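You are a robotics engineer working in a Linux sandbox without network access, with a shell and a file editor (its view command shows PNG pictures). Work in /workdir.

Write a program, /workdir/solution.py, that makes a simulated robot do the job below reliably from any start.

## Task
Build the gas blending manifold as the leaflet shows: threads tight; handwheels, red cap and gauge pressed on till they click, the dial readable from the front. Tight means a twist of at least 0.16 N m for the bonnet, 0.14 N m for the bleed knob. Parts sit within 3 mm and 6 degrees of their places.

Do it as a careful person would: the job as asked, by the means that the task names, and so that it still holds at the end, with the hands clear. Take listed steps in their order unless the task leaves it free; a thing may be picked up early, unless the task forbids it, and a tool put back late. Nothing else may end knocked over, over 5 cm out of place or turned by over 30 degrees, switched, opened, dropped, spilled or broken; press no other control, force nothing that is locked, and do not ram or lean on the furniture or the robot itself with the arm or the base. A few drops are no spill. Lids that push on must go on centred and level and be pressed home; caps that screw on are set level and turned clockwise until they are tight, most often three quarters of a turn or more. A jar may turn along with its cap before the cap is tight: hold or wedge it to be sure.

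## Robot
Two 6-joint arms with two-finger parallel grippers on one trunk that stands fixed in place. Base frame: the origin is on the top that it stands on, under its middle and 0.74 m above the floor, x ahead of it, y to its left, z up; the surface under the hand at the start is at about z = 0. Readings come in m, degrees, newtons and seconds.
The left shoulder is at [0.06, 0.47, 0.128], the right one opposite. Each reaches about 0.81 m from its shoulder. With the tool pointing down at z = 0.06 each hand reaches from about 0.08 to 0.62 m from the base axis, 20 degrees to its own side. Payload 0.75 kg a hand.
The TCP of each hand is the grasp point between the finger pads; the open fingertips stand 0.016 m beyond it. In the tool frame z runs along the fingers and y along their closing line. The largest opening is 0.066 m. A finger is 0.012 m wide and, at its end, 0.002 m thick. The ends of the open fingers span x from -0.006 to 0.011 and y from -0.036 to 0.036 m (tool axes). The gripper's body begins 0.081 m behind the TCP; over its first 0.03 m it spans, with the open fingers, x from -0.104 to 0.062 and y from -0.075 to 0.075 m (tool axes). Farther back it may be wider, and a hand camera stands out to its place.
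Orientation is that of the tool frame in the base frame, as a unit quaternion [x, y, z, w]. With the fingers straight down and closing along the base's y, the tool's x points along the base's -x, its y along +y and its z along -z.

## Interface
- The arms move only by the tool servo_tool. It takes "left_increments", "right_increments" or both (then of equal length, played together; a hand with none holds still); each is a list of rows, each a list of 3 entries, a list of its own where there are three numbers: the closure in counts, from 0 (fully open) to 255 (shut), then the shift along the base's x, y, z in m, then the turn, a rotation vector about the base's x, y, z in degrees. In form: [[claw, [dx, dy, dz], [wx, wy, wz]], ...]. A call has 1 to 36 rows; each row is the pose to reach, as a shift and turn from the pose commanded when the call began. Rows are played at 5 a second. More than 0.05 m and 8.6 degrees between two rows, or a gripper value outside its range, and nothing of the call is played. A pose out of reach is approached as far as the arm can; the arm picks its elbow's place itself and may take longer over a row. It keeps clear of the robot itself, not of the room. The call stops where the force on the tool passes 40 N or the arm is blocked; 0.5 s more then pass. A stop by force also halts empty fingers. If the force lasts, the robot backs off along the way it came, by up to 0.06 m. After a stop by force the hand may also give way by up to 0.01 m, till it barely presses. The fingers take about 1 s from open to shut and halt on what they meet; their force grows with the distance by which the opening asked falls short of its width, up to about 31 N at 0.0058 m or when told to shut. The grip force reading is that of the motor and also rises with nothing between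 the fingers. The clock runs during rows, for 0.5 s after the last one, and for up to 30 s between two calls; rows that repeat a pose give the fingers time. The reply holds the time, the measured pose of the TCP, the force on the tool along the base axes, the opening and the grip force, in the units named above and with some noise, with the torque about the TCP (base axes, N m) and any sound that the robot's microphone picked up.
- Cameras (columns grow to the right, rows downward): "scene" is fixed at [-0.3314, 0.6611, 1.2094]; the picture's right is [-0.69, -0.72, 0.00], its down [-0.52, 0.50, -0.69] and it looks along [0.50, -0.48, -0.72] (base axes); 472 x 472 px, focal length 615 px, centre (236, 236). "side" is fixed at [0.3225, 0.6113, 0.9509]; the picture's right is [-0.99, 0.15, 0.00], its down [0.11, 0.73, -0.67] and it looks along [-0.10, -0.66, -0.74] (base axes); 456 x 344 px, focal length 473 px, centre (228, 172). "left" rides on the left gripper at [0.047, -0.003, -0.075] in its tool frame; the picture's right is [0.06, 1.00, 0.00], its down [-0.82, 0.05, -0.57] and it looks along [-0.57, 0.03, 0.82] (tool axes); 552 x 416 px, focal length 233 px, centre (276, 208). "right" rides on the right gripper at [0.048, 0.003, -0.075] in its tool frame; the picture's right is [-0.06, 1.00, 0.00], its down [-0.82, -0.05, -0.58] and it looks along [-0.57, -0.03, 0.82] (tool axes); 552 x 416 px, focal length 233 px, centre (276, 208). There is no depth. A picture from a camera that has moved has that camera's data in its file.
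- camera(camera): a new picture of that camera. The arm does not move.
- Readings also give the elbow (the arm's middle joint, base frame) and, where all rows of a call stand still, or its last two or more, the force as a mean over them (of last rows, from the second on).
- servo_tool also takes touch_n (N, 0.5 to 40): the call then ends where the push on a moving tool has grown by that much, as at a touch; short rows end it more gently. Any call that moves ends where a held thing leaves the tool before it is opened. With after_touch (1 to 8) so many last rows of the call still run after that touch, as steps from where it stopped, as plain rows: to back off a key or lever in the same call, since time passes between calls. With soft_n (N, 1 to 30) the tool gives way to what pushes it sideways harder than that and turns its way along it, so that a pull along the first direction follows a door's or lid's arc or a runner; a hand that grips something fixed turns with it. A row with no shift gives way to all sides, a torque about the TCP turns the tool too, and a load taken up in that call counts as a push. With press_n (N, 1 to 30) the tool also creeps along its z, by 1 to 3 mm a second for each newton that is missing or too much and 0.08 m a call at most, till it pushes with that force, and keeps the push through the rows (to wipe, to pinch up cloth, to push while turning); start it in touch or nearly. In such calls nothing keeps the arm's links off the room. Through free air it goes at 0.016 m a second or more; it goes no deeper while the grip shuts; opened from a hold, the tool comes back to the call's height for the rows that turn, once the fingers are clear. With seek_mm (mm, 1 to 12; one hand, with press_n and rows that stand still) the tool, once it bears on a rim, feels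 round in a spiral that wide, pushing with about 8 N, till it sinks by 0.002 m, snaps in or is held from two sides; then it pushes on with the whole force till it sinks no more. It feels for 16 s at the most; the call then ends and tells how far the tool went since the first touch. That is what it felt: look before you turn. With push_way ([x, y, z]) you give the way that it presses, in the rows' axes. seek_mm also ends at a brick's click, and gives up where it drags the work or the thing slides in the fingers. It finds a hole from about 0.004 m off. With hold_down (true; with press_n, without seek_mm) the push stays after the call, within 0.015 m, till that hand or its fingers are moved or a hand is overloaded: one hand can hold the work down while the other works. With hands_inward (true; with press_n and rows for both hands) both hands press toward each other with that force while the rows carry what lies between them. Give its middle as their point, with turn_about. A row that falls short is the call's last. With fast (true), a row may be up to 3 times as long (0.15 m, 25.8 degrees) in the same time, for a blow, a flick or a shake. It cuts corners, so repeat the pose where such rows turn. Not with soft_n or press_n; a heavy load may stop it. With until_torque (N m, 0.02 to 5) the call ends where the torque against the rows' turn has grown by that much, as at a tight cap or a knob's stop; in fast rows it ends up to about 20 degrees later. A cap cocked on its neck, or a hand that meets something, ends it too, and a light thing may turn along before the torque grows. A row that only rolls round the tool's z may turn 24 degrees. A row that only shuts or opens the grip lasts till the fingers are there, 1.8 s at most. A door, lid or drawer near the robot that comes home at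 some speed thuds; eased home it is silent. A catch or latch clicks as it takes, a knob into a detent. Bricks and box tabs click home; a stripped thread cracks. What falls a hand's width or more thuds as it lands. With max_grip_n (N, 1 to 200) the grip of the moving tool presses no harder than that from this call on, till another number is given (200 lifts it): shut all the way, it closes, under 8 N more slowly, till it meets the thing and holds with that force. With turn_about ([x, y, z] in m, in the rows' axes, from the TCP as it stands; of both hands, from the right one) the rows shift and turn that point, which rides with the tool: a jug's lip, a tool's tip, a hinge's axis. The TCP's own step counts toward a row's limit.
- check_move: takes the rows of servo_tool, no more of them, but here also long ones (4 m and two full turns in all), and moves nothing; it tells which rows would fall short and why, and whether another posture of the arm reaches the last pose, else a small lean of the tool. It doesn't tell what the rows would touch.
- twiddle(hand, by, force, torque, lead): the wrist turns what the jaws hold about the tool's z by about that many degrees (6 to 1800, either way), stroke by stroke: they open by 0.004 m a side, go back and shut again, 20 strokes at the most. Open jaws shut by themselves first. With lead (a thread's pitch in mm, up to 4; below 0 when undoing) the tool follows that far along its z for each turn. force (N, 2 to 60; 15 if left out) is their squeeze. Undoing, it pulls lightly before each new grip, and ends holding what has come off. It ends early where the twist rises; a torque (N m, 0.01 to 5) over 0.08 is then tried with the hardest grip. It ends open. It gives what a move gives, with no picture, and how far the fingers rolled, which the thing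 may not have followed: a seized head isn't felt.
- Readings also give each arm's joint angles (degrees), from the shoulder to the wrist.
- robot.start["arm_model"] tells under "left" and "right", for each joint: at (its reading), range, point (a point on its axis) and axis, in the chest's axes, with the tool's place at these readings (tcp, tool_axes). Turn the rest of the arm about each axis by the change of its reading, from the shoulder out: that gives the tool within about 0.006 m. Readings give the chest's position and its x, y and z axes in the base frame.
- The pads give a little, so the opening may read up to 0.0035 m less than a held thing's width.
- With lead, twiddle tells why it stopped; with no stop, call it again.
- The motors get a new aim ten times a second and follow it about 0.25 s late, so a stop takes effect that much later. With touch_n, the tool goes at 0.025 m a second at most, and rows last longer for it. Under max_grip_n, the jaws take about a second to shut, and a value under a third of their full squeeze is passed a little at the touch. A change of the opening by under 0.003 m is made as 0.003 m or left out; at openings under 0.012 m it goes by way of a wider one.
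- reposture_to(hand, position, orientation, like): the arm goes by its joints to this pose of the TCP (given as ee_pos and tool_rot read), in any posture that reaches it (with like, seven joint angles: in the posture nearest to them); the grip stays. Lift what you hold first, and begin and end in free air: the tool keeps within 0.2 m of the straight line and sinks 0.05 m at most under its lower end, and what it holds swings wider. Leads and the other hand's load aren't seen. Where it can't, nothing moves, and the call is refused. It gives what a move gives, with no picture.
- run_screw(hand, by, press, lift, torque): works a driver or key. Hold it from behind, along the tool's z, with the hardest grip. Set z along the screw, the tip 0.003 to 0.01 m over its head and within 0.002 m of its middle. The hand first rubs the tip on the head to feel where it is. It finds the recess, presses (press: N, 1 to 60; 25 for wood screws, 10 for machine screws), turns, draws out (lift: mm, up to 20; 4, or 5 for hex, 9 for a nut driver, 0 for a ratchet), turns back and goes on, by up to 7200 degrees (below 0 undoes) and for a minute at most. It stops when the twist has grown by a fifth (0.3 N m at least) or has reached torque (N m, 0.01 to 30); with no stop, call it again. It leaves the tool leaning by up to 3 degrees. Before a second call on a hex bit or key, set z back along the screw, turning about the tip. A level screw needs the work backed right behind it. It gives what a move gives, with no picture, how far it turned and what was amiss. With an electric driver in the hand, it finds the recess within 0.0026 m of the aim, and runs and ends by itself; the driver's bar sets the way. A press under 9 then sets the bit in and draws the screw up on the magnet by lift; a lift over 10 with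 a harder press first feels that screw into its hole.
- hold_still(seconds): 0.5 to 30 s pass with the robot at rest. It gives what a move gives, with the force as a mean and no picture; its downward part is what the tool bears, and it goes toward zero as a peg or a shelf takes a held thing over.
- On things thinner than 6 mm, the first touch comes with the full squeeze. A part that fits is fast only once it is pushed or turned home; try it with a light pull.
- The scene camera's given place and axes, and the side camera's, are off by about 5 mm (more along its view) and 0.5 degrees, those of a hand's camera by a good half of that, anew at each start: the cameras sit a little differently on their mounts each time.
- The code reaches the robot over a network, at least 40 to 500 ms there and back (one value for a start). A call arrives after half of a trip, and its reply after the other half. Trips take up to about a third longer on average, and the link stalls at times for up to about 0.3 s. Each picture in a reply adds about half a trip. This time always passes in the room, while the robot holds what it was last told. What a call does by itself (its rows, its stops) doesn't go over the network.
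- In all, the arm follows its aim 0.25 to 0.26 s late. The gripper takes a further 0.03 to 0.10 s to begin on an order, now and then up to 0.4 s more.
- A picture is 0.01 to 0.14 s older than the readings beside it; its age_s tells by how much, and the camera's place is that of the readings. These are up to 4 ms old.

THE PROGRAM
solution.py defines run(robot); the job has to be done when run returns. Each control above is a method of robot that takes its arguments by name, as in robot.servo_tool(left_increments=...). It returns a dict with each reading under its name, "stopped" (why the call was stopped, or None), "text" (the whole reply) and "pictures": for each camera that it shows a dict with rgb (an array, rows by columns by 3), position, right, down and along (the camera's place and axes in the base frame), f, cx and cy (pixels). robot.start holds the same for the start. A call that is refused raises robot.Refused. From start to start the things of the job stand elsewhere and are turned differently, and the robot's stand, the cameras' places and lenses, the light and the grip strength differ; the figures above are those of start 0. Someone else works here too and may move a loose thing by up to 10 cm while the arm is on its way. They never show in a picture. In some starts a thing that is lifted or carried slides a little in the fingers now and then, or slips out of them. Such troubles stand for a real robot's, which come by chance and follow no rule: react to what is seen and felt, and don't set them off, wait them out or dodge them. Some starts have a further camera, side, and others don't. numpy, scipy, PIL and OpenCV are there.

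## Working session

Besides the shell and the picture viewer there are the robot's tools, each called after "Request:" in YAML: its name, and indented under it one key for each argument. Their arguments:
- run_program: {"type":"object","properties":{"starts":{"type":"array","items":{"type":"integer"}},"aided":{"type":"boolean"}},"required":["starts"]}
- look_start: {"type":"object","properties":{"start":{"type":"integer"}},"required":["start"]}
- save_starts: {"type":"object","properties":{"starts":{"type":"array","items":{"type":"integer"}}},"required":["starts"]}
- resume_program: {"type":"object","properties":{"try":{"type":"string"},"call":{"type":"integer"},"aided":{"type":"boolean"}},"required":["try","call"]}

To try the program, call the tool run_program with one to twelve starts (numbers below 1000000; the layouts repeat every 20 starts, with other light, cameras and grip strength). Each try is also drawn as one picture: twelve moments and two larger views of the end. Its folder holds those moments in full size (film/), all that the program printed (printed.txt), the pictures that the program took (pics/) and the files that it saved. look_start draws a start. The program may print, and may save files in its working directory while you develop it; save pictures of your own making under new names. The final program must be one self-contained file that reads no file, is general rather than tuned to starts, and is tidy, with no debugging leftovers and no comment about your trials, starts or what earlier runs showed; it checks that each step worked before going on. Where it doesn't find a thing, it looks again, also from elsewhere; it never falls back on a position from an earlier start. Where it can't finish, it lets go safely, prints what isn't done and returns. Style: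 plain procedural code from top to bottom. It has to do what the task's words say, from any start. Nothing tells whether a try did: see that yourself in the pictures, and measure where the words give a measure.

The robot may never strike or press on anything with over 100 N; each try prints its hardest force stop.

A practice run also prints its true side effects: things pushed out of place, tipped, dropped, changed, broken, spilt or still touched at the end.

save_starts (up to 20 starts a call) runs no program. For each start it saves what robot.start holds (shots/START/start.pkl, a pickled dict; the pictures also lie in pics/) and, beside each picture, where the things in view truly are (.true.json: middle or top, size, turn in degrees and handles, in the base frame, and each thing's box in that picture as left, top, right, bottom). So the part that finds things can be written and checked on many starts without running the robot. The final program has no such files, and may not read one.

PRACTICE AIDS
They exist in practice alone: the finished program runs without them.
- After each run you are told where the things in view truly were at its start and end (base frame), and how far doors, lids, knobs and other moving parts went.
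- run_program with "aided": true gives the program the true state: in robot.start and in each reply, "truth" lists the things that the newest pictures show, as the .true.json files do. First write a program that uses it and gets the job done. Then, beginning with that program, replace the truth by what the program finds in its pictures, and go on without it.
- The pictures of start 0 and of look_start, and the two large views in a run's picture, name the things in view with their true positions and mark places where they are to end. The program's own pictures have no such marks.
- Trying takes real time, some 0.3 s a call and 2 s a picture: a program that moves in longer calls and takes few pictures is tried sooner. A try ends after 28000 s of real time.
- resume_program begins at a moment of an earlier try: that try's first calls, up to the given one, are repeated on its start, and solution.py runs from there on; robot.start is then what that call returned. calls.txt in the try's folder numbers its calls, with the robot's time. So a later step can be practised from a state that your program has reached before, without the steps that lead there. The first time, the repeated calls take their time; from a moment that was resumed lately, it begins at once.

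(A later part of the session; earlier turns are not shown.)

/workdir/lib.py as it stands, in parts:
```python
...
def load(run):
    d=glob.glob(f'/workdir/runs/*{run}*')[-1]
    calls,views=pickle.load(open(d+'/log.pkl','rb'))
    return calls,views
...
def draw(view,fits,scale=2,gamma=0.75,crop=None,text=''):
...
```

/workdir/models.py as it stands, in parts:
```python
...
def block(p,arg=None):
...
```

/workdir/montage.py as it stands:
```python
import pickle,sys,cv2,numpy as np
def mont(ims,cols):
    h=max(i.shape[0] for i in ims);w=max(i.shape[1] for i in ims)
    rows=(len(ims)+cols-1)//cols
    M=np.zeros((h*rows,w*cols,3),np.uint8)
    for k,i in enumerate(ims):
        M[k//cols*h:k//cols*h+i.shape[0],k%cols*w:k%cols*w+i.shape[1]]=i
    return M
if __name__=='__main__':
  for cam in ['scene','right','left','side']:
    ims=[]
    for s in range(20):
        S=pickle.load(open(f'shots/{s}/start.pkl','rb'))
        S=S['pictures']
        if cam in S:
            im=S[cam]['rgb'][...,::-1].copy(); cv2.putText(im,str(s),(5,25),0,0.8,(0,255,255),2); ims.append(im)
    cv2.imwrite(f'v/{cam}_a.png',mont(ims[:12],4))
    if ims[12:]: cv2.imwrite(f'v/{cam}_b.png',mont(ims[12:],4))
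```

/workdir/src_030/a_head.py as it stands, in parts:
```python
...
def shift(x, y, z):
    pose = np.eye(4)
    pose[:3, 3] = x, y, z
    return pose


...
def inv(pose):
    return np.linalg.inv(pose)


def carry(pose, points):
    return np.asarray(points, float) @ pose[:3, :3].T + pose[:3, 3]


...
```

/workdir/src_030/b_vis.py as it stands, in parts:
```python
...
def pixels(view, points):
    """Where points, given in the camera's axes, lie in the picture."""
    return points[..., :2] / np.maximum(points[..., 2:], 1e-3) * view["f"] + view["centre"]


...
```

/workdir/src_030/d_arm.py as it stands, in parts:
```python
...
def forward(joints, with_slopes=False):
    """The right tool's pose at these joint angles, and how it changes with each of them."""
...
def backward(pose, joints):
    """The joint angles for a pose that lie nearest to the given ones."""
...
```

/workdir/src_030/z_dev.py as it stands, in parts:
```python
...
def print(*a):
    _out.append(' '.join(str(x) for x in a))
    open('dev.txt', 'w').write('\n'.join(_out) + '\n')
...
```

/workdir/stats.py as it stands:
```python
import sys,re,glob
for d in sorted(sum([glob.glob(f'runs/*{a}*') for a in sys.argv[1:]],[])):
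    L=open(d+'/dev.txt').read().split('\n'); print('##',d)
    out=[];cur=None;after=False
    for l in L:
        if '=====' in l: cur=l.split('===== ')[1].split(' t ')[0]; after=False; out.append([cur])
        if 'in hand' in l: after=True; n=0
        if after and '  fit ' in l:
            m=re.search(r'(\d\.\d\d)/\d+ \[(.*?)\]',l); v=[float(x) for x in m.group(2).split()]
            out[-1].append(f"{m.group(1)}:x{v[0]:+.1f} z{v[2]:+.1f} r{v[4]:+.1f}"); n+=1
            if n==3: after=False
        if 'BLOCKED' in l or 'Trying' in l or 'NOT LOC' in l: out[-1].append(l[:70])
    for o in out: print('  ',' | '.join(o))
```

```bash
cd /workdir && awk '/===== cap/{f=1} f' runs/030_start23/dev.txt | head -62 | cut -c1-200; for s in 20 21 24 25; do echo "## $s"; awk '/===== cap/{f=1} /===== gauge/{f=0} f' runs/030_start$s/dev.txt | grep "closed\|push\|PASSED\|fit cap" | cut -c1-150; done
```

```text
[654 v136] ===== cap 143.0 t 1088.2
[654 v136]   chose 45 of which risk 0 at [388.33 -26.24 170.94] yaw 54 lean 15 [54. 30. 60. -0. 76. -0.] 66
[657 v137] sight valve mat 0.71/394 [ 0.21 -0.12  0.32  0.41 -0.24 -0.35]
[657 v137]   chose 0 of which risk 0 at [415.35   9.86  33.86] yaw 53 lean 30 [53. 36. 79.  0. 35. -0.] 33.0
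[659 v138] sight valve mat 0.73/218 [-0.46  0.51  0.24  0.42 -0.09  0.21]
[659 v138]   fit cap 0.79/72 [-0.03 -0.01 -0.01  0.02 -0.08  0.  ] 
[661 v139] sight valve mat 0.75/184 [-0.04 -0.32  0.46  0.31 -0.08  0.03]
[661 v139]   fit cap 0.81/72 [ 0.02  0.11 -0.01  0.01  0.01 -0.  ] 
[662 v139]    at [ 1.16 -0.08  0.09  0.13 -0.17  0.04]
[663] t=1104.1 closed pos [415.02  10.42  34.59] F [-2.05, -2.43, 0.53] M [-0.03, -0.08, -0.02] w 13.0 26.5 
[664 v140] in hand [-0.57 -0.   -0.32 -0.    0.32  0.01] 53.198096861242504
[665 v140]   chose 8 of which risk 0 at [ 285.61 -103.96   79.16] yaw 28 lean 30 [ 67.   7. 117. -32.  36.  61.] 29.0
[667 v141] sight block 0.67/230 [-0.51  0.51  0.99  0.07  0.18  0.01]
[669 v142] sight block 0.72/213 [ 0.2   0.09  0.74  0.04  0.27 -0.19]
[670 v142]   down [-0.2   1.07 69.34] [-0.2, 0.2, 4.1] [0.2  0.09] 
[671 v142]   down [-0.22  0.4  67.03] [-0.3, 0.8, 3.7] [0.23 0.1 ] 
[672 v142]   down [ 0.02 -0.22 64.2 ] [-0.2, 1.1, 3.6] [0.15 0.09] 
[673 v142]   down [-0.17 -0.15 62.3 ] [1.4, 1.0, 3.6] [0.06 0.07] 
[674 v142]   down [-0.41  0.08 59.88] [0.5, 1.3, 3.9] [0.06 0.08] 
[675 v142]   down [-0.42  0.09 57.37] [-0.1, 0.3, 4.2] [0.06 0.09] 
[676 v142]   down [-0.5  -0.04 55.23] [-0.1, 0.6, 4.0] [-0.02  0.08] 
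[677 v142]   down [-0.14 -0.03 52.86] [-0.8, 0.6, 4.0] [-0.29 -0.33] 
[678 v142]   down [ 0.7   0.45 52.39] [-2.8, -0.7, 11.0] [-0.26 -0.37] 
[678 v142] PASSED cap 0 [ 0.7   0.45 52.39]
[680 v143]   push 8 [-0.01 -0.43 -0.31  0.39  0.54 -0.82] [3.12, 0.4, 7.92] 15.4 
[681 v143]   push 12 [ 0.09 -0.83 -0.51  0.84  1.67 -1.73] [6.14, 3.89, 8.18] 15.4 
[682 v143]   push 16 [ 0.09 -1.03 -0.71  1.11  2.13 -2.25] [8.75, 8.61, 12.12] 15.4 
[683 v143]   push 20 [-0.11 -1.23 -1.01  1.49  2.5  -3.09] [10.23, 10.02, 15.67] 15.4 
[684 v143]   push 24 [-1.81 -2.13 -2.61  1.91  3.74 -4.01] [12.02, 13.17, 16.88] 15.7 
[685 v143]   push 28 [-6.91 -4.23 -8.71  1.22  5.17 -4.59] [10.25, 11.73, 18.44] 15.1 
Mishap: the cap does not click.
Mishap: a move was refused (row 1 steps farther than a row can; nothing moved).
Mishap: a move was refused (row 1 steps farther than a row can; nothing moved).
[689 v146]   chose 8 of which risk 0 at [ 285.3  -103.36   79.16] yaw 28 lean 30 [ 67.   7. 116. -32.  36.  62.] 29.0
Mishap: the cap slipped out of the fingers.
[692 v147]   chose 45 of which risk 0 at [412.48   6.86 100.64] yaw 54 lean 15 [54. 41. 53.  0. 71. -0.] 66
[694 v148] sight valve mat 0.68/194 [ 0.26 -0.32  0.43  0.2  -0.13 -0.2 ]
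[694 v148]   fit cap 0.00/69 [ 0.  0.  0.  0.  0. -0.] 
[694 v148]   chose 160 of which risk 0 at [ 277.4  -118.03  209.2 ] yaw 58 lean 0 [58. 11. 80. -0. 89.  0.] 66
[697 v149]   spotted [(0.41, [291.0, -100.0, 57.0], 0), (0.38, [291.0, -100.0, 57.0], 0), (0.28, [290.0, -101.0, 56.0], 180), (0.26, [290.0, -101.0, 56.0], 180), (0.24, [295.0, -104.0, 55.0], 93)]
[697 v149]   spotted [(0.52, [300.0, -89.0, 21.0], 14), (0.45, [292.0, -99.0, 58.0], 154), (0.44, [292.0, -100.0, 58.0], 12), (0.38, [290.0, -104.0, 59.0], 49), (0.38, [290.0, -104.0, 59.0], 49)]
[697 v149]   chose 76 of which risk 0 at [316.04 -62.76  98.44] yaw 58 lean -12 [58. 36. 62.  0. 94.  0.] 66
[699 v150]   spotted [(0.42, [289.0, -102.0, 56.0], 180), (0.34, [290.0, -103.0, 57.0], 0), (0.24, [298.0, -104.0, 56.0], 180), (0.19, [289.0, -104.0, 55.0], 93), (0.18, [298.0, -102.0, 57.0], 0)]
[699 v150]   spotted [(0.55, [290.0, -103.0, 59.0], 8), (0.54, [289.0, -103.0, 58.0], 5), (0.5, [290.0, -102.0, 58.0], 11), (0.49, [289.0, -102.0, 59.0], 5), (0.37, [291.0, -100.0, 60.0], 29)]
[699 v150]   chose 0 of which risk 0 at [262.84 -92.09 136.76] yaw -22 lean 30 [ 75.  17.  91. -30.  79. 105.] 66
[702 v151]   spotted [(0.44, [294.0, -104.0, 57.0], 0), (0.44, [294.0, -105.0, 57.0], 0), (0.37, [294.0, -101.0, 55.0], 93), (0.33, [292.0, -103.0, 56.0], 180), (0.32, [295.0, -100.0, 55.0], 93)]
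[702 v151]   spotted [(0.6, [293.0, -104.0, 61.0], 47), (0.56, [291.0, -103.0, 59.0], 70), (0.55, [293.0, -102.0, 61.0], 49), (0.52, [291.0, -103.0, 58.0], 72), (0.5, [292.0, -101.0, 59.0], 69)]
[702 v151]   agreed [(0.48, '', 0, -121, 57), (0.44, 'P', 8, 35, 59), (0.43, 'P', 5, -125, 59), (0.43, 'P', 5, -146, 58), (0.38, 'P', 11, 54, 58), (0.33, 'P', 47, 163, 61), (0.32, '', 0, 84, 57)]
[702 v151]   chose 80 of which risk 0 at [ 259.14 -134.64  209.2 ] yaw 59 lean 0 [59.  6. 86. -0. 88.  0.] 66
[704 v152]   spotted [(0.21, [293.0, -105.0, 55.0], 93), (0.21, [293.0, -105.0, 55.0], 93), (0.2, [454.0, -145.0, 8.0], 93), (0.19, [291.0, -104.0, 55.0], 93), (0.18, [294.0, -105.0, 55.0], 93)]
[704 v152]   spotted [(0.29, [292.0, -101.0, 60.0], 10), (0.28, [291.0, -101.0, 61.0], 30), (0.27, [291.0, -102.0, 60.0], 50), (0.26, [291.0, -103.0, 60.0], 50), (0.26, [303.0, -87.0, 23.0], 152)]
[704 v152]   chose 76 of which risk 0 at [344.48 -99.01 207.39] yaw 53 lean -12 [ 53.  33.  46.  -0. 113.  -0.] 66
[706 v153]   spotted [(0.49, [355.0, -256.0, 19.0], 93), (0.41, [356.0, -254.0, 19.0], 93), (0.33, [344.0, -193.0, 21.0], 0), (0.33, [344.0, -194.0, 19.0], 93), (0.33, [358.0, -256.0, 21.0], 0)]
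[706 v153]   chose 76 of which risk 0 at [ 380.06 -237.69   96.31] yaw 36 lean -12 [36. 19. 91. -0. 82. -0.] 66
[708 v154]   spotted [(0.45, [355.0, -249.0, 19.0], 93), (0.41, [355.0, -253.0, 19.0], 93), (0.4, [354.0, -249.0, 19.0], 93), (0.39, [357.0, -250.0, 21.0], 0), (0.27, [355.0, -250.0, 19.0], 93)]
[708 v154]   spotted [(0.46, [354.0, -249.0, 22.0], 70), (0.46, [355.0, -248.0, 19.0], 90), (0.43, [353.0, -249.0, 20.0], 89), (0.41, [354.0, -249.0, 24.0], 33), (0.4, [357.0, -250.0, 24.0], 6)]
[708 v154]   spotted [(0.51, [355.0, -253.0, 20.0], 72), (0.5, [355.0, -256.0, 19.0], 91), (0.49, [356.0, -254.0, 18.0], 86), (0.46, [354.0, -252.0, 23.0], 30), (0.46, [356.0, -255.0, 22.0], 71)]
[708 v154]   chose 0 of which risk 0 at [259.92 -75.07 209.2 ] yaw 63 lean 0 [63. 17. 71.  0. 92. -0.] 66
[711 v155]   spotted [(0.41, [290.0, -101.0, 56.0], 180), (0.36, [304.0, -97.0, 19.0], 93), (0.35, [306.0, -96.0, 21.0], 0), (0.32, [290.0, -99.0, 55.0], 93), (0.31, [291.0, -98.0, 55.0], 93)]
[711 v155]   spotted [(0.74, [292.0, -101.0, 58.0], 12), (0.67, [302.0, -99.0, 23.0], 22), (0.66, [303.0, -97.0, 23.0], 14), (0.63, [290.0, -100.0, 57.0], 29), (0.63, [303.0, -97.0, 22.0], 158)]
[711 v155]   chose 0 of which risk 0 at [299.82 -88.73 140.03] yaw 58 lean 0 [58. 19. 81.  0. 80. -0.] 66
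[713 v156]   spotted [(0.56, [290.0, -101.0, 57.0], 0), (0.36, [290.0, -102.0, 56.0], 180), (0.34, [290.0, -101.0, 57.0], 0), (0.31, [288.0, -99.0, 55.0], 93), (0.3, [289.0, -99.0, 55.0], 93)]
## 20
[644 v138]   fit cap 0.81/70 [ 0.01  0.04 -0.    0.05 -0.04  0.  ] 
[646 v139]   fit cap 0.88/72 [-0.08 -0.02  0.   -0.02 -0.04 -0.  ] 
[648] t=1078.7 closed pos [407.67   7.57  33.41] F [-2.39, -2.76, -0.17] M [0.09, -0.19, 0.03] w 12.6 33.1 
[664 v142] PASSED cap 0 [ 0.65  0.58 52.19]
[666 v143]   push 8 [-0.19 -0.72 -0.8   0.4   1.01 -0.72] [5.13, 3.05, 4.11] 15.3 heard: snap
[669 v144]   fit cap 0.80/70 [ 0.04  0.04 -0.41 -0.19 -0.89 -0.  ] 
## 21
[662 v139]   fit cap 0.83/71 [ 0.04  0.03 -0.    0.06 -0.03  0.  ] 
[664 v140]   fit cap 0.86/71 [-0.04 -0.01  0.   -0.01 -0.    0.  ] 
[666] t=1203.9 closed pos [390.55  14.77  34.78] F [1.02, 1.32, 0.19] M [0.03, 0.09, -0.05] w 12.5 32.8 
[683 v143] PASSED cap 0 [ 0.65  0.05 51.52]
[687 v145]   fit cap 0.76/72 [ 0.11  0.05 -0.52 -0.41 -0.99  0.  ] 
## 24
[663 v138]   fit cap 0.71/71 [-0.23 -0.21 -0.01 -0.03 -0.08 -0.  ] 
[665 v139]   fit cap 0.58/72 [ 0.06 -0.   -0.01  0.   -0.02 -0.  ] 
[668] t=1179.8 closed pos [407.02  12.1   33.91] F [-3.99, -5.85, 0.02] M [0.09, -0.12, 0.0] w 12.4 33.1 
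[683 v142] PASSED cap 0 [-0.03  0.21 52.51]
[685 v143]   push 8 [-0.31 -0.55 -0.61  0.32  1.03 -0.43] [3.82, 3.37, 6.24] 15.2 heard: snap
[688 v144]   fit cap 0.66/71 [-0.02  0.11 -0.29 -0.53 -0.71  0.  ] 
## 25
[662 v139]   fit cap 0.74/70 [-0.09 -0.07 -0.   -0.01 -0.09  0.  ] 
[664 v140]   fit cap 0.80/72 [ 0.02  0.13 -0.01  0.01  0.01 -0.  ] 
[667] t=1100.9 closed pos [415.24   1.57  32.57] F [-1.74, -2.41, -0.02] M [0.13, -0.05, -0.04] w 12.5 33.1 
[684 v143] PASSED cap 0 [ 0.71 -0.05 51.36]
[688 v145]   fit cap 0.76/71 [ 0.06 -0.02 -0.37 -0.32 -0.51 -0.  ] 
```

```bash
cd /workdir && cat > t49.py <<'E'
from lib import *
calls,views=load('030_start23')
for i in range(676,692):
    t=calls[i][2]['text']; print(i+1,calls[i][0],' | '.join(l for l in t.split('\n') if not l.startswith(('left', 'right_', 'chest', 'right joints')))[:200])
ims=[]
for i in (142,143,144,145,146,150,151,156):
    v=views[i]; c=pixels(v,carry(inv(v['camera']),(290,-102,60)))
    ims.append(draw(v,[],4,crop=(*c,50),text=f"{i} n{v['n']}"))
cv2.imwrite('v/a.png',mont(ims,4))
import glob
for d in sorted(glob.glob('runs/0[23]*')):
    try: calls,_=pickle.load(open(d+'/log.pkl','rb'))
    except Exception: continue
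    h=[(i+1,c[0]) for i,c in enumerate(calls) if 'heard' in c[2].get('text','') and c[0]!='servo_tool']
    if h: print(d,h)
E
python t49.py
```

```text
677 servo_tool t: 1121.5
678 servo_tool t: 1122.6
679 camera taken
680 servo_tool t: 1124.3
681 servo_tool t: 1125.6
682 servo_tool t: 1127.0
683 servo_tool t: 1128.3
684 servo_tool t: 1129.7
685 servo_tool t: 1131.1
686 camera taken
687 camera taken
688 camera taken
689 servo_tool t: 1135.6
690 servo_tool t: 1137.5
691 camera taken
692 servo_tool t: 1140.1
```

View /workdir/v/a.png

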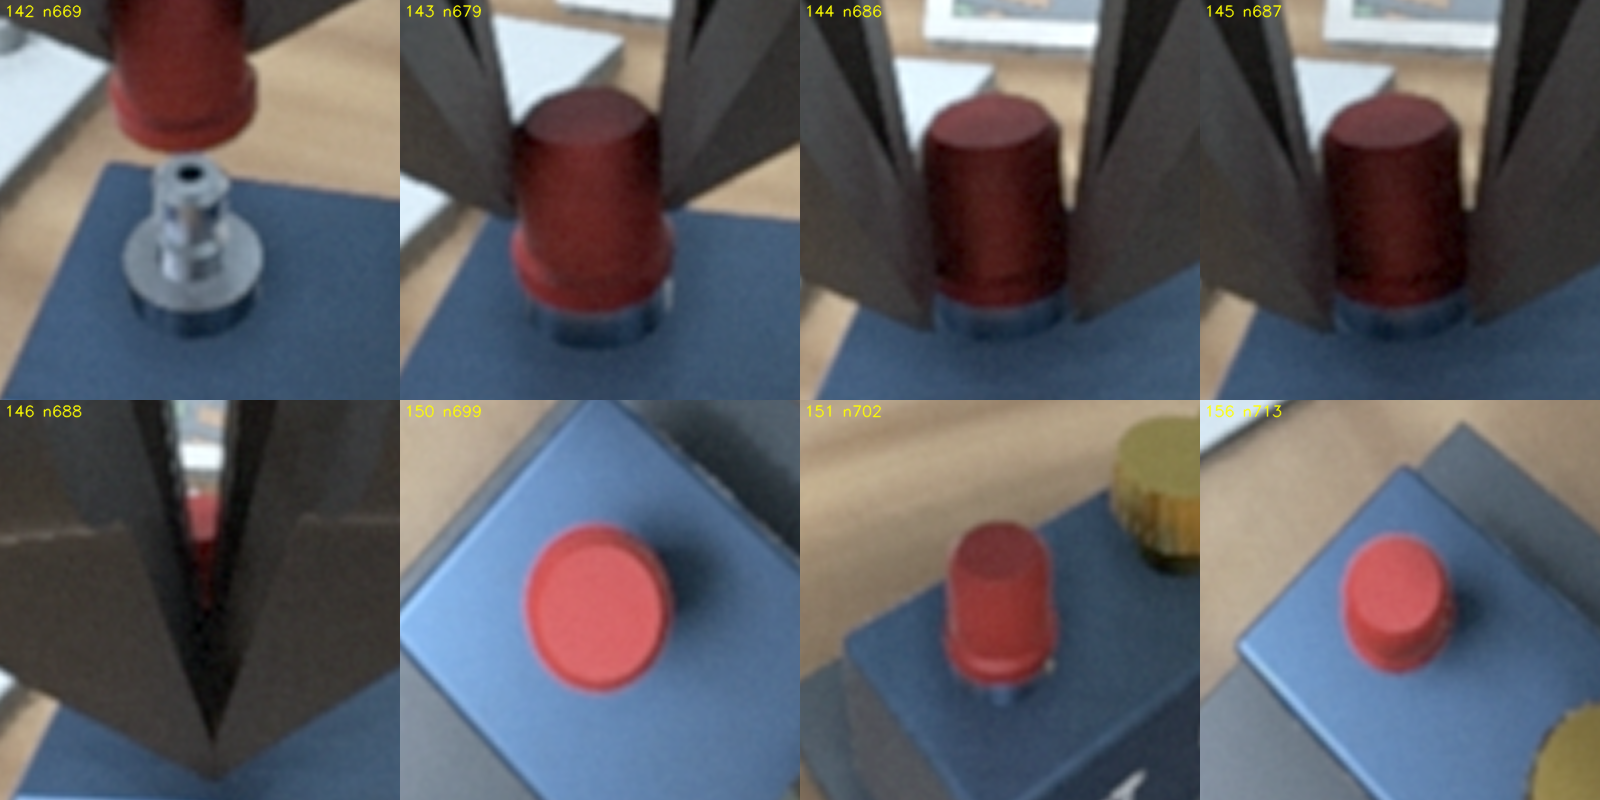

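```bash
cd /workdir && cat > t49.py <<'E'
from lib import *
calls,views=load('030_start23')
print(calls[678][2])
def J(r): return backward(shift(*1000*np.array(r['right_ee_pos']))@np.block([[Rotation.from_quat(r['right_tool_rot']).as_matrix(),np.zeros((3,1))],[np.zeros((1,3)),np.ones((1,1))]]),np.delete(r['right_joint angles'],2))
start=J(calls[677][2]); K=np.radians([43,285,227,10,37,10]); tq=np.degrees(forward(start,True)[1][2])*-1e-3
for i,f in zip(range(679,685),range(8,40,4)):
    r=calls[i][2];q=J(r);S=forward(q,True)[1]
    tau=-(np.degrees(S[:3]).T@np.array(r['right_mean force'])*1e-3+S[3:].T@np.array(r['right_moment']))
    print(f,'defl',start+tq*f/K-q,'tau',tau,'planned',tq*f)
E
python t49.py; for k in cap wheel gauge; do echo $k; for f in runs/02[4-9]_*/dev.txt runs/030_*/dev.txt; do awk -v k=$k '/=====/{on=index($0,k)} on&&/snap/{ if ($3=="push") printf "%s ", $4; else printf "low "}' $f; done; echo; done
```

```text
{'stopped': None, 'text': 'taken', 'taken': ''}
8 defl [ 0.28  0.78  0.46  1.77  0.8  -0.25] tau [0.81 3.69 3.38 0.97 0.7  0.14] planned [-0.    3.37  2.58  0.44  0.33 -0.  ]
12 defl [0.74 1.11 1.06 1.23 0.94 0.43] tau [1.12 4.1  5.05 1.35 1.45 0.15] planned [-0.    5.06  3.88  0.67  0.5  -0.  ]
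16 defl [0.91 1.45 1.46 1.86 1.19 0.45] tau [1.03 5.79 7.91 1.84 2.31 0.24] planned [-0.    6.74  5.17  0.89  0.67 -0.  ]
20 defl [ 0.97  1.78  1.8   2.84  1.42 -0.26] tau [1.2  7.64 9.96 2.07 3.05 0.15] planned [-0.    8.43  6.46  1.11  0.83 -0.  ]
24 defl [1.25 2.14 2.06 2.4  1.71 0.1 ] tau [ 1.17  8.35 11.62  2.27  3.78  0.16] planned [-0.   10.12  7.75  1.33  1.   -0.  ]
28 defl [1.06 2.05 2.16 2.09 1.48 0.47] tau [ 0.9   8.92 11.38  2.08  3.6   0.14] planned [-0.   11.8   9.05  1.55  1.17 -0.  ]
cap
8 8 8 8 8 8 8 8 8 8 8 8 8 8 low 8 8 8 8 8 low 8 low 
wheel
20 24 20 20 20 24 20 20 20 20 24 24 16 24 24 24 20 24 24 20 24 24 20 20 24 20 20 24 20 20 20 
gauge
24 24 24 28 24 24 24 20 24 24 24 24 24 24 24 24 24 24 
```

```bash
cd /workdir && awk '/===== black/{f=1} /===== green/{f=0} f' runs/030_start25/dev.txt | cut -c1-170; grep -h BLOCKED -B3 -A3 runs/030_start24/dev.txt | cut -c1-150; python stats.py 030_ | cut -c1-150 | awk '/##/||/z[-+][2-9]/||/r[-+][2-9]/||/x[-+][2-9]/||/NOT/||/0\.[0-4][0-9]:/'; python - <<'E'
import glob
for f in sorted(glob.glob('/workdir/runs/030_*/shares.txt')):
    s=eval(open(f).read()); print(f[-22:],len(s),sorted(s,key=lambda t:t[2])[:4])
E
```

```text
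[421 v103] ===== black wheel 48.0 t 681.8
[421 v103]   chose 0 of which risk 0 at [ 307.35 -538.3   178.  ] yaw -15 lean 0 [-15. -19. 119.   0.  80.   0.] 66
[424 v104] sight manifold mat 0.83/470 [ 0.7  -0.34  0.28  0.01 -0.24 -0.11]
[424 v104]   chose 0 of which risk 0 at [ 316.48 -539.94   30.  ] yaw 0 lean 0 [-15.  -3. 135.   0.  48. -15.] 57.5
[426 v105] sight manifold mat 0.75/352 [ 0.22  0.3  -0.24 -0.03 -0.27  0.15]
[426 v105]   fit black wheel 0.65/93 [-0.1   0.06  0.01 -0.01 -0.04 -0.  ] 
[428 v106] sight manifold mat 0.69/310 [-0.08  0.26 -0.38 -0.01 -0.39  0.05]
[428 v106]   fit black wheel 0.65/91 [ 0.06  0.1   0.   -0.01  0.06 -0.  ] 
[429 v106]    at [-0.58  0.    0.39 -0.06  0.02  0.17]
[430] t=697.0 closed pos [ 315.76 -539.05   29.83] F [-0.09, -0.06, 0.53] M [0.08, 0.18, -0.06] w 38.9 32.9 
[431 v107]   fit black wheel 0.68/86 [ 0.07 -0.    0.01  0.   -0.    0.  ] 
[431 v107] in hand [ 0.85  0.   -0.19  0.   -0.02  0.06] 0.35604039116655883
[432 v107]   chose 0 of which risk 0 at [ 331.27 -195.16  105.59] yaw -1 lean 0 [ 45.   9. 102.   0.  69.  46.] 53.5
[434 v108] sight block 0.85/707 [-0.22  0.37 -0.09 -0.02 -0.09 -0.03]
[434 v108]   fit black wheel 0.68/85 [-0.31 -0.    0.3   0.    0.63 -0.  ] 
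[436 v109] sight block 0.83/680 [-0.06  0.15 -0.16 -0.07 -0.12 -0.02]
[436 v109]   fit black wheel 0.69/85 [-0.22 -0.    0.22  0.    0.5  -0.  ] 
[437 v109]   down [ -0.56   0.3  101.1 ] [0.7, 1.4, 1.6] [-0.15 -0.05] 
[438 v109]   down [-0.7   0.16 97.91] [2.0, 2.4, 2.5] [-0.04 -0.27] 
[439 v109]   down [ 0.13 -0.29 96.31] [0.8, 1.6, 3.5] [ 0.07 -0.39] 
[440 v109]   down [-0.57  0.01 93.59] [-1.7, -1.4, -0.2] [0.09 0.07] 
[441 v109]   down [-0.58 -0.11 92.79] [0.5, 0.0, 3.3] [0.08 0.08] 
[442 v109]   down [-0.69 -0.38 91.3 ] [1.1, 0.0, 3.2] [0.09 0.08] 
[443 v109]   down [-0.11  0.24 89.3 ] [0.6, 0.9, 3.2] [0.09 0.08] 
[444 v109]   down [-0.39  0.06 86.61] [1.5, 0.6, 3.5] [ 0.1  -0.03] 
[445 v109]   down [ 0.18 -0.01 84.72] [0.1, 0.9, 5.6] [ 0.1  -0.26] 
[446 v109]   down [ 0.08 -0.01 84.42] [-2.6, -2.1, 7.7] [ 0.1  -0.26] 
[447 v109]   down [ 0.08  0.09 84.32] [-2.1, -0.9, 9.4] [ 0.1  -0.26] 
[447 v109] PASSED black wheel 0 [ 0.08  0.09 84.32]
[448 v110]   fit black wheel 0.71/86 [-0.17 -0.    0.21  0.    0.28 -0.  ] 
[449 v110]   push 8 [ 0.19  0.18  0.22 -0.02 -0.11  0.12] [-0.13, 0.12, 11.32] 38.9 
[450 v110]   push 12 [ 0.19  0.38 -0.08 -0.02 -0.11  0.12] [1.11, 1.51, 14.26] 38.9 
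[451 v110]   push 16 [ 0.19  0.38 -0.18  0.21  0.11  0.  ] [-1.24, -1.3, 15.7] 38.9 
[452 v110]   push 20 [-0.41  0.38 -1.18  0.1   0.23  0.  ] [0.5, 0.53, 18.92] 38.9 heard: snap
[455 v111] sight block 0.83/729 [ 0.08  0.12 -0.29 -0.05 -0.1   0.01]
[455 v111]   fit black wheel 0.58/92 [-0.22 -0.04  2.03  0.42 -0.6  -0.  ] 
checkpoint blackwheel48 call 455
[31 v12]   down [-0.7 -1.1 58.2] [-2.0, -0.2, 1.2] [-0.5   0.12] 
[32 v12]   down [ 1.15  0.15 57.18] [-1.7, -1.2, 8.4] [ 0.1  -0.06] 
[33 v12]   down [ 1.25  0.27 57.12] [-1.5, -1.0, 12.2] [ 0.21 -0.3 ] 
[33 v12] BLOCKED seat [ 1.25  0.27 57.12] aim [0. 0.]
[35 v12]   down [-0.37  0.14 56.61] [-0.4, 0.3, 3.9] [ 0.31 -0.01] 
[36 v12]   down [-0.45  0.17 53.5 ] [1.2, 1.2, 3.8] [ 0.33 -0.  ] 
[37 v12]   down [-0.65  0.19 50.38] [-0.4, -0.4, 1.2] [-0.27  0.01] 
--
[59 v20]   down [-0.33  0.18 59.35] [-0.3, 1.5, 3.5] [0.38 0.1 ] 
[60 v20]   down [ 0.3   0.55 56.96] [0.0, 0.6, 4.6] [0.29 0.04] 
[61 v20]   down [ 0.64  0.21 56.68] [-2.6, -1.8, 11.5] [ 0.29 -0.08] 
[61 v20] BLOCKED seat [ 0.64  0.21 56.68] aim [0. 0.]
[63 v20]   down [-1.36 -0.25 57.8 ] [1.6, -0.3, 3.8] [0.11 0.15] 
[64 v20]   down [-0.49  0.13 55.2 ] [0.6, 0.6, 4.5] [0.16 0.06] 
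[65 v20]   down [-0.21  0.12 53.08] [1.6, -0.4, 4.4] [ 0.08 -0.07] 
--
[274 v84]   down [-0.13  0.16 61.38] [0.3, 0.8, 2.2] [-0.42  0.03] 
[275 v84]   down [-0.12 -0.73 58.73] [1.7, 1.4, 2.7] [ 0.04 -0.05] 
[276 v84]   down [-0.52 -0.72 58.16] [3.5, 2.5, 9.2] [ 0.25 -0.15] 
[276 v84] BLOCKED bonnet [-0.52 -0.72 58.16] aim [0. 0.]
[278 v84]   down [ 1.24 -0.33 58.77] [0.7, 1.2, 2.5] [ 0.31 -0.29] 
[279 v84]   down [ 0.38  0.43 55.95] [-1.3, -0.2, 1.1] [0.08 0.05] 
[280 v84]   down [ 0.25  0.08 53.22] [0.1, 0.6, 2.0] [-0.13  0.14] 
## runs/030_start20
   seat 48.0 | 0.65:x-0.2 z-0.2 r+1.3 | 0.53:x-0.1 z+0.1 r+0.3 | 0.36:x-0.0 z+0.1 r-0.3
   seat -15.0 | 0.63:x-0.2 z-0.3 r+1.4 | 0.56:x-0.1 z+0.0 r+0.5 | 0.46:x+0.0 z+0.0 r-0.2
   seat -78.0 | 0.64:x-0.3 z-0.2 r+1.0 | 0.60:x-0.1 z-0.1 r+0.6 | 0.49:x+0.0 z-0.0 r+0.2
## runs/030_start21
   seat 48.0 | 0.56:x-0.1 z-0.1 r+0.4 | 0.52:x-0.0 z+0.0 r-0.1 | 0.38:x+0.0 z+0.0 r-0.3
   seat -15.0 | 0.54:x-0.1 z-0.1 r+1.2 | 0.52:x-0.0 z+0.0 r+0.4 | 0.43:x-0.1 z+0.1 r+0.3
   seat -78.0 | 0.66:x-0.0 z-0.2 r+0.9 | 0.55:x-0.0 z+0.1 r+0.0 | 0.40:x-0.0 z-0.1 r+0.1
   black wheel 48.0 | 0.69:x-0.5 z-6.4 r+0.5 | 0.70:x-0.2 z+0.2 r+0.6 | 0.71:x-0.2 z+0.2 r+0.6
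   orange wheel -78.0 | 0.69:x-0.2 z-4.8 r-0.3 | 0.69:x-0.2 z+0.3 r+0.1 | 0.69:x+0.1 z-0.2 r-0.0
   knob 102.0 | 0.91:x-0.0 z-0.1 r-0.0 | 0.70:x-0.1 z+0.1 r-0.1 | 0.69:x+0.4 z+2.0 r+0.1
## runs/030_start22
   seat 48.0 | 0.59:x-0.3 z-0.1 r+1.3 | 0.59:x-0.2 z+0.1 r+0.2 | 0.44:x-0.0 z+0.1 r-0.6
   seat -15.0 | 0.60:x-0.1 z-0.2 r+1.2 | 0.54:x-0.1 z-0.1 r+1.1 | 0.43:x+0.0 z-0.1 r+0.3
   seat -78.0 | 0.66:x-0.2 z-0.2 r+1.0 | 0.53:x-0.0 z+0.0 r+0.2 | 0.40:x-0.0 z+0.0 r-0.1
   bonnet -78.0 | 0.26:x+0.2 z+0.0 r+0.0 | 0.75:x+1.2 z+0.2 r+0.3 | 0.76:x+0.1 z-0.2 r-0.1 | 0.92:x-0.0 z+0.7 r-0.2 | 0.91:x-0.0 z+0.1 r-0.0 | 0.77:x+
## runs/030_start23
   seat 48.0 | 0.57:x+0.1 z-0.1 r+0.1 | 0.56:x+0.1 z-0.1 r-0.0 | [33 v12] BLOCKED seat [ 0.9   0.23 56.57] aim [0. 0.] | 0.38:x+0.0 z-0.1 r+0.8
   seat -15.0 | 0.56:x+0.1 z+0.1 r+0.0 | 0.55:x+0.1 z-0.1 r-0.1 | 0.34:x+0.0 z-0.1 r+0.4
   seat -78.0 | 0.58:x+0.2 z-1.1 r+0.5 | 0.52:x+0.1 z-0.1 r-0.2 | [87 v28] BLOCKED seat [ 1.45  0.09 56.84] aim [0. 0.] | 0.33:x+0.0 z-0.1 r+0.5
   packing -78.0 | 0.75:x+0.0 z+0.1 r-0.2 | 0.68:x+0.1 z-0.2 r+1.1 | 0.48:x-0.0 z+0.3 r-1.0
   bonnet -78.0 | 0.86:x+0.3 z-0.2 r+0.3 | 0.86:x+0.1 z-0.3 r+0.2 | 0.72:x+0.0 z-2.6 r+0.5
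   cap 143.0 | 0.00:x+0.0 z+0.0 r+0.0 | [756 v175] NOT LOCATED valve mat 0.00/0 | 0.00:x-0.0 z+0.0 r+0.0
## runs/030_start24
   seat 48.0 | 0.55:x+0.2 z-0.6 r+0.5 | 0.52:x+0.1 z+0.0 r+0.0 | [33 v12] BLOCKED seat [ 1.25  0.27 57.12] aim [0. 0.] | 0.28:x-0.0 z+0.8 r-0.6
   seat -15.0 | 0.61:x-0.1 z+0.3 r+0.2 | 0.51:x+0.1 z-0.4 r-0.1 | [61 v20] BLOCKED seat [ 0.64  0.21 56.68] aim [0. 0.] | 0.31:x+0.0 z-0.0 r+0.3
   seat -78.0 | 0.58:x-0.1 z+0.3 r+0.2 | 0.48:x-0.0 z+0.2 r-0.5 | 0.31:x-0.0 z-5.2 r+0.3
   packing 48.0 | 0.79:x+0.0 z+0.3 r-0.8 | 0.68:x+0.1 z-0.4 r+1.7 | 0.46:x+0.0 z+0.1 r+0.2
   packing -15.0 | 0.76:x-0.0 z+0.2 r+0.1 | 0.68:x+0.0 z-0.1 r-0.6 | 0.43:x-0.0 z+0.1 r-0.1
   packing -78.0 | 0.67:x+0.0 z+0.2 r+0.1 | 0.70:x+0.1 z-0.3 r+1.1 | 0.47:x+0.0 z+0.3 r-0.2
## runs/030_start25
   seat 48.0 | 0.50:x+0.0 z-0.2 r+0.3 | 0.49:x+0.0 z-0.0 r+0.1 | 0.25:x+0.0 z-0.1 r+0.4
   seat -15.0 | 0.58:x+0.1 z-0.1 r+0.7 | 0.47:x+0.0 z+0.1 r-0.4 | 0.28:x+0.0 z-0.0 r-0.3
   seat -78.0 | 0.59:x+0.0 z-0.2 r+0.5 | 0.55:x+0.0 z-0.1 r+0.3 | 0.40:x+0.0 z-0.2 r+0.7
   packing 48.0 | 0.56:x+0.0 z-0.1 r+0.1 | 0.75:x-0.0 z+0.1 r-0.7 | 0.49:x+0.0 z-0.1 r+0.1
   packing -15.0 | 0.62:x+0.1 z-0.0 r+1.0 | 0.64:x+0.1 z-0.0 r+0.4 | 0.48:x+0.0 z+0.1 r+0.4
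030_start20/shares.txt 191 [(15, 'seat', 0.38), (23, 'seat', 0.46), (7, 'seat', 0.5), (15, 'seat', 0.5)]
030_start21/shares.txt 198 [(8, 'seat', 0.41), (8, 'seat', 0.44), (16, 'seat', 0.45), (81, 'bonnet', 0.49)]
030_start24/shares.txt 187 [(23, 'seat', 0.42), (7, 'seat', 0.43), (55, 'packing', 0.43), (15, 'seat', 0.44)]
030_start25/shares.txt 196 [(8, 'seat', 0.43), (16, 'seat', 0.43), (24, 'seat', 0.45), (8, 'seat', 0.46)]
```

```bash
cd /workdir && for r in 025_start15 025_start16 030_start20 030_start21 030_start24 030_start25; do echo $r $(grep "fit seat" runs/$r/dev.txt | awk '{printf "%s ", substr($5,1,4)}'); done; diff <(grep -A2 '"seat": \[' src_025/c_models.py) <(grep -A2 '"seat": \[' src/c_models.py); cat > t49.py <<'E'
from lib import *
ims=[]
for run,idx in (('030_start20',(8,9,10,11,12,14)),('030_start25',(8,9,10,11,12,14))):
    calls,views=load(run)
    for i in idx:
        v=views[i]; f=v['fits'][-1]; c=pixels(v,f['pose'][:3,3])
        ims.append(draw(v,[f],5,crop=(*c,30),text=f"{i} {f['share']:.2f}"))
cv2.imwrite('v/a.png',mont(ims,6))
E
python t49.py
```

```text
025_start15 0.69 0.76 0.68 0.68 0.63 0.37 0.57 0.66 0.79 0.61 0.67 0.61 0.37 0.55 0.65 0.77 0.61 0.73 0.58 0.37 0.57
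025_start16 0.71 0.83 0.66 0.77 0.72 0.45 0.65 0.71 0.78 0.66 0.75 0.61 0.45 0.64 0.70 0.81 0.67 0.75 0.66 0.60 0.69
030_start20 0.71 0.78 0.53 0.65 0.53 0.36 0.60 0.68 0.78 0.58 0.63 0.56 0.46 0.59 0.68 0.73 0.56 0.64 0.60 0.49 0.57
030_start21 0.75 0.81 0.54 0.56 0.52 0.38 0.60 0.69 0.82 0.52 0.54 0.52 0.43 0.63 0.71 0.77 0.55 0.66 0.55 0.40 0.61
030_start24 0.67 0.68 0.39 0.55 0.52 0.28 0.42 0.67 0.71 0.45 0.61 0.51 0.31 0.49 0.67 0.70 0.43 0.58 0.48 0.31 0.50
030_start25 0.68 0.72 0.48 0.50 0.49 0.25 0.56 0.69 0.71 0.45 0.58 0.47 0.28 0.57 0.69 0.69 0.39 0.59 0.55 0.40 0.58
1,2c1,2
<     "seat": [lathe([(4.8, 0), (5.8, 1.35), (5.8, 18.35), (5.3, 18.85)], ANY), lathe([(3.1, 18)], DARK),
<              lathe([(5.5, 18.7)], LIGHT, 0.6)],
---
>     "seat": [lathe([(5.3, 1.2), (5.8, 1.7), (5.8, 18.35), (5.3, 18.85)], ANY), lathe([(3.1, 18)], DARK),
>              lathe([(5.5, 18.7)], LIGHT, 0.6), lathe([(4.7, 0), (4.7, 1.2)], COOL)],
```

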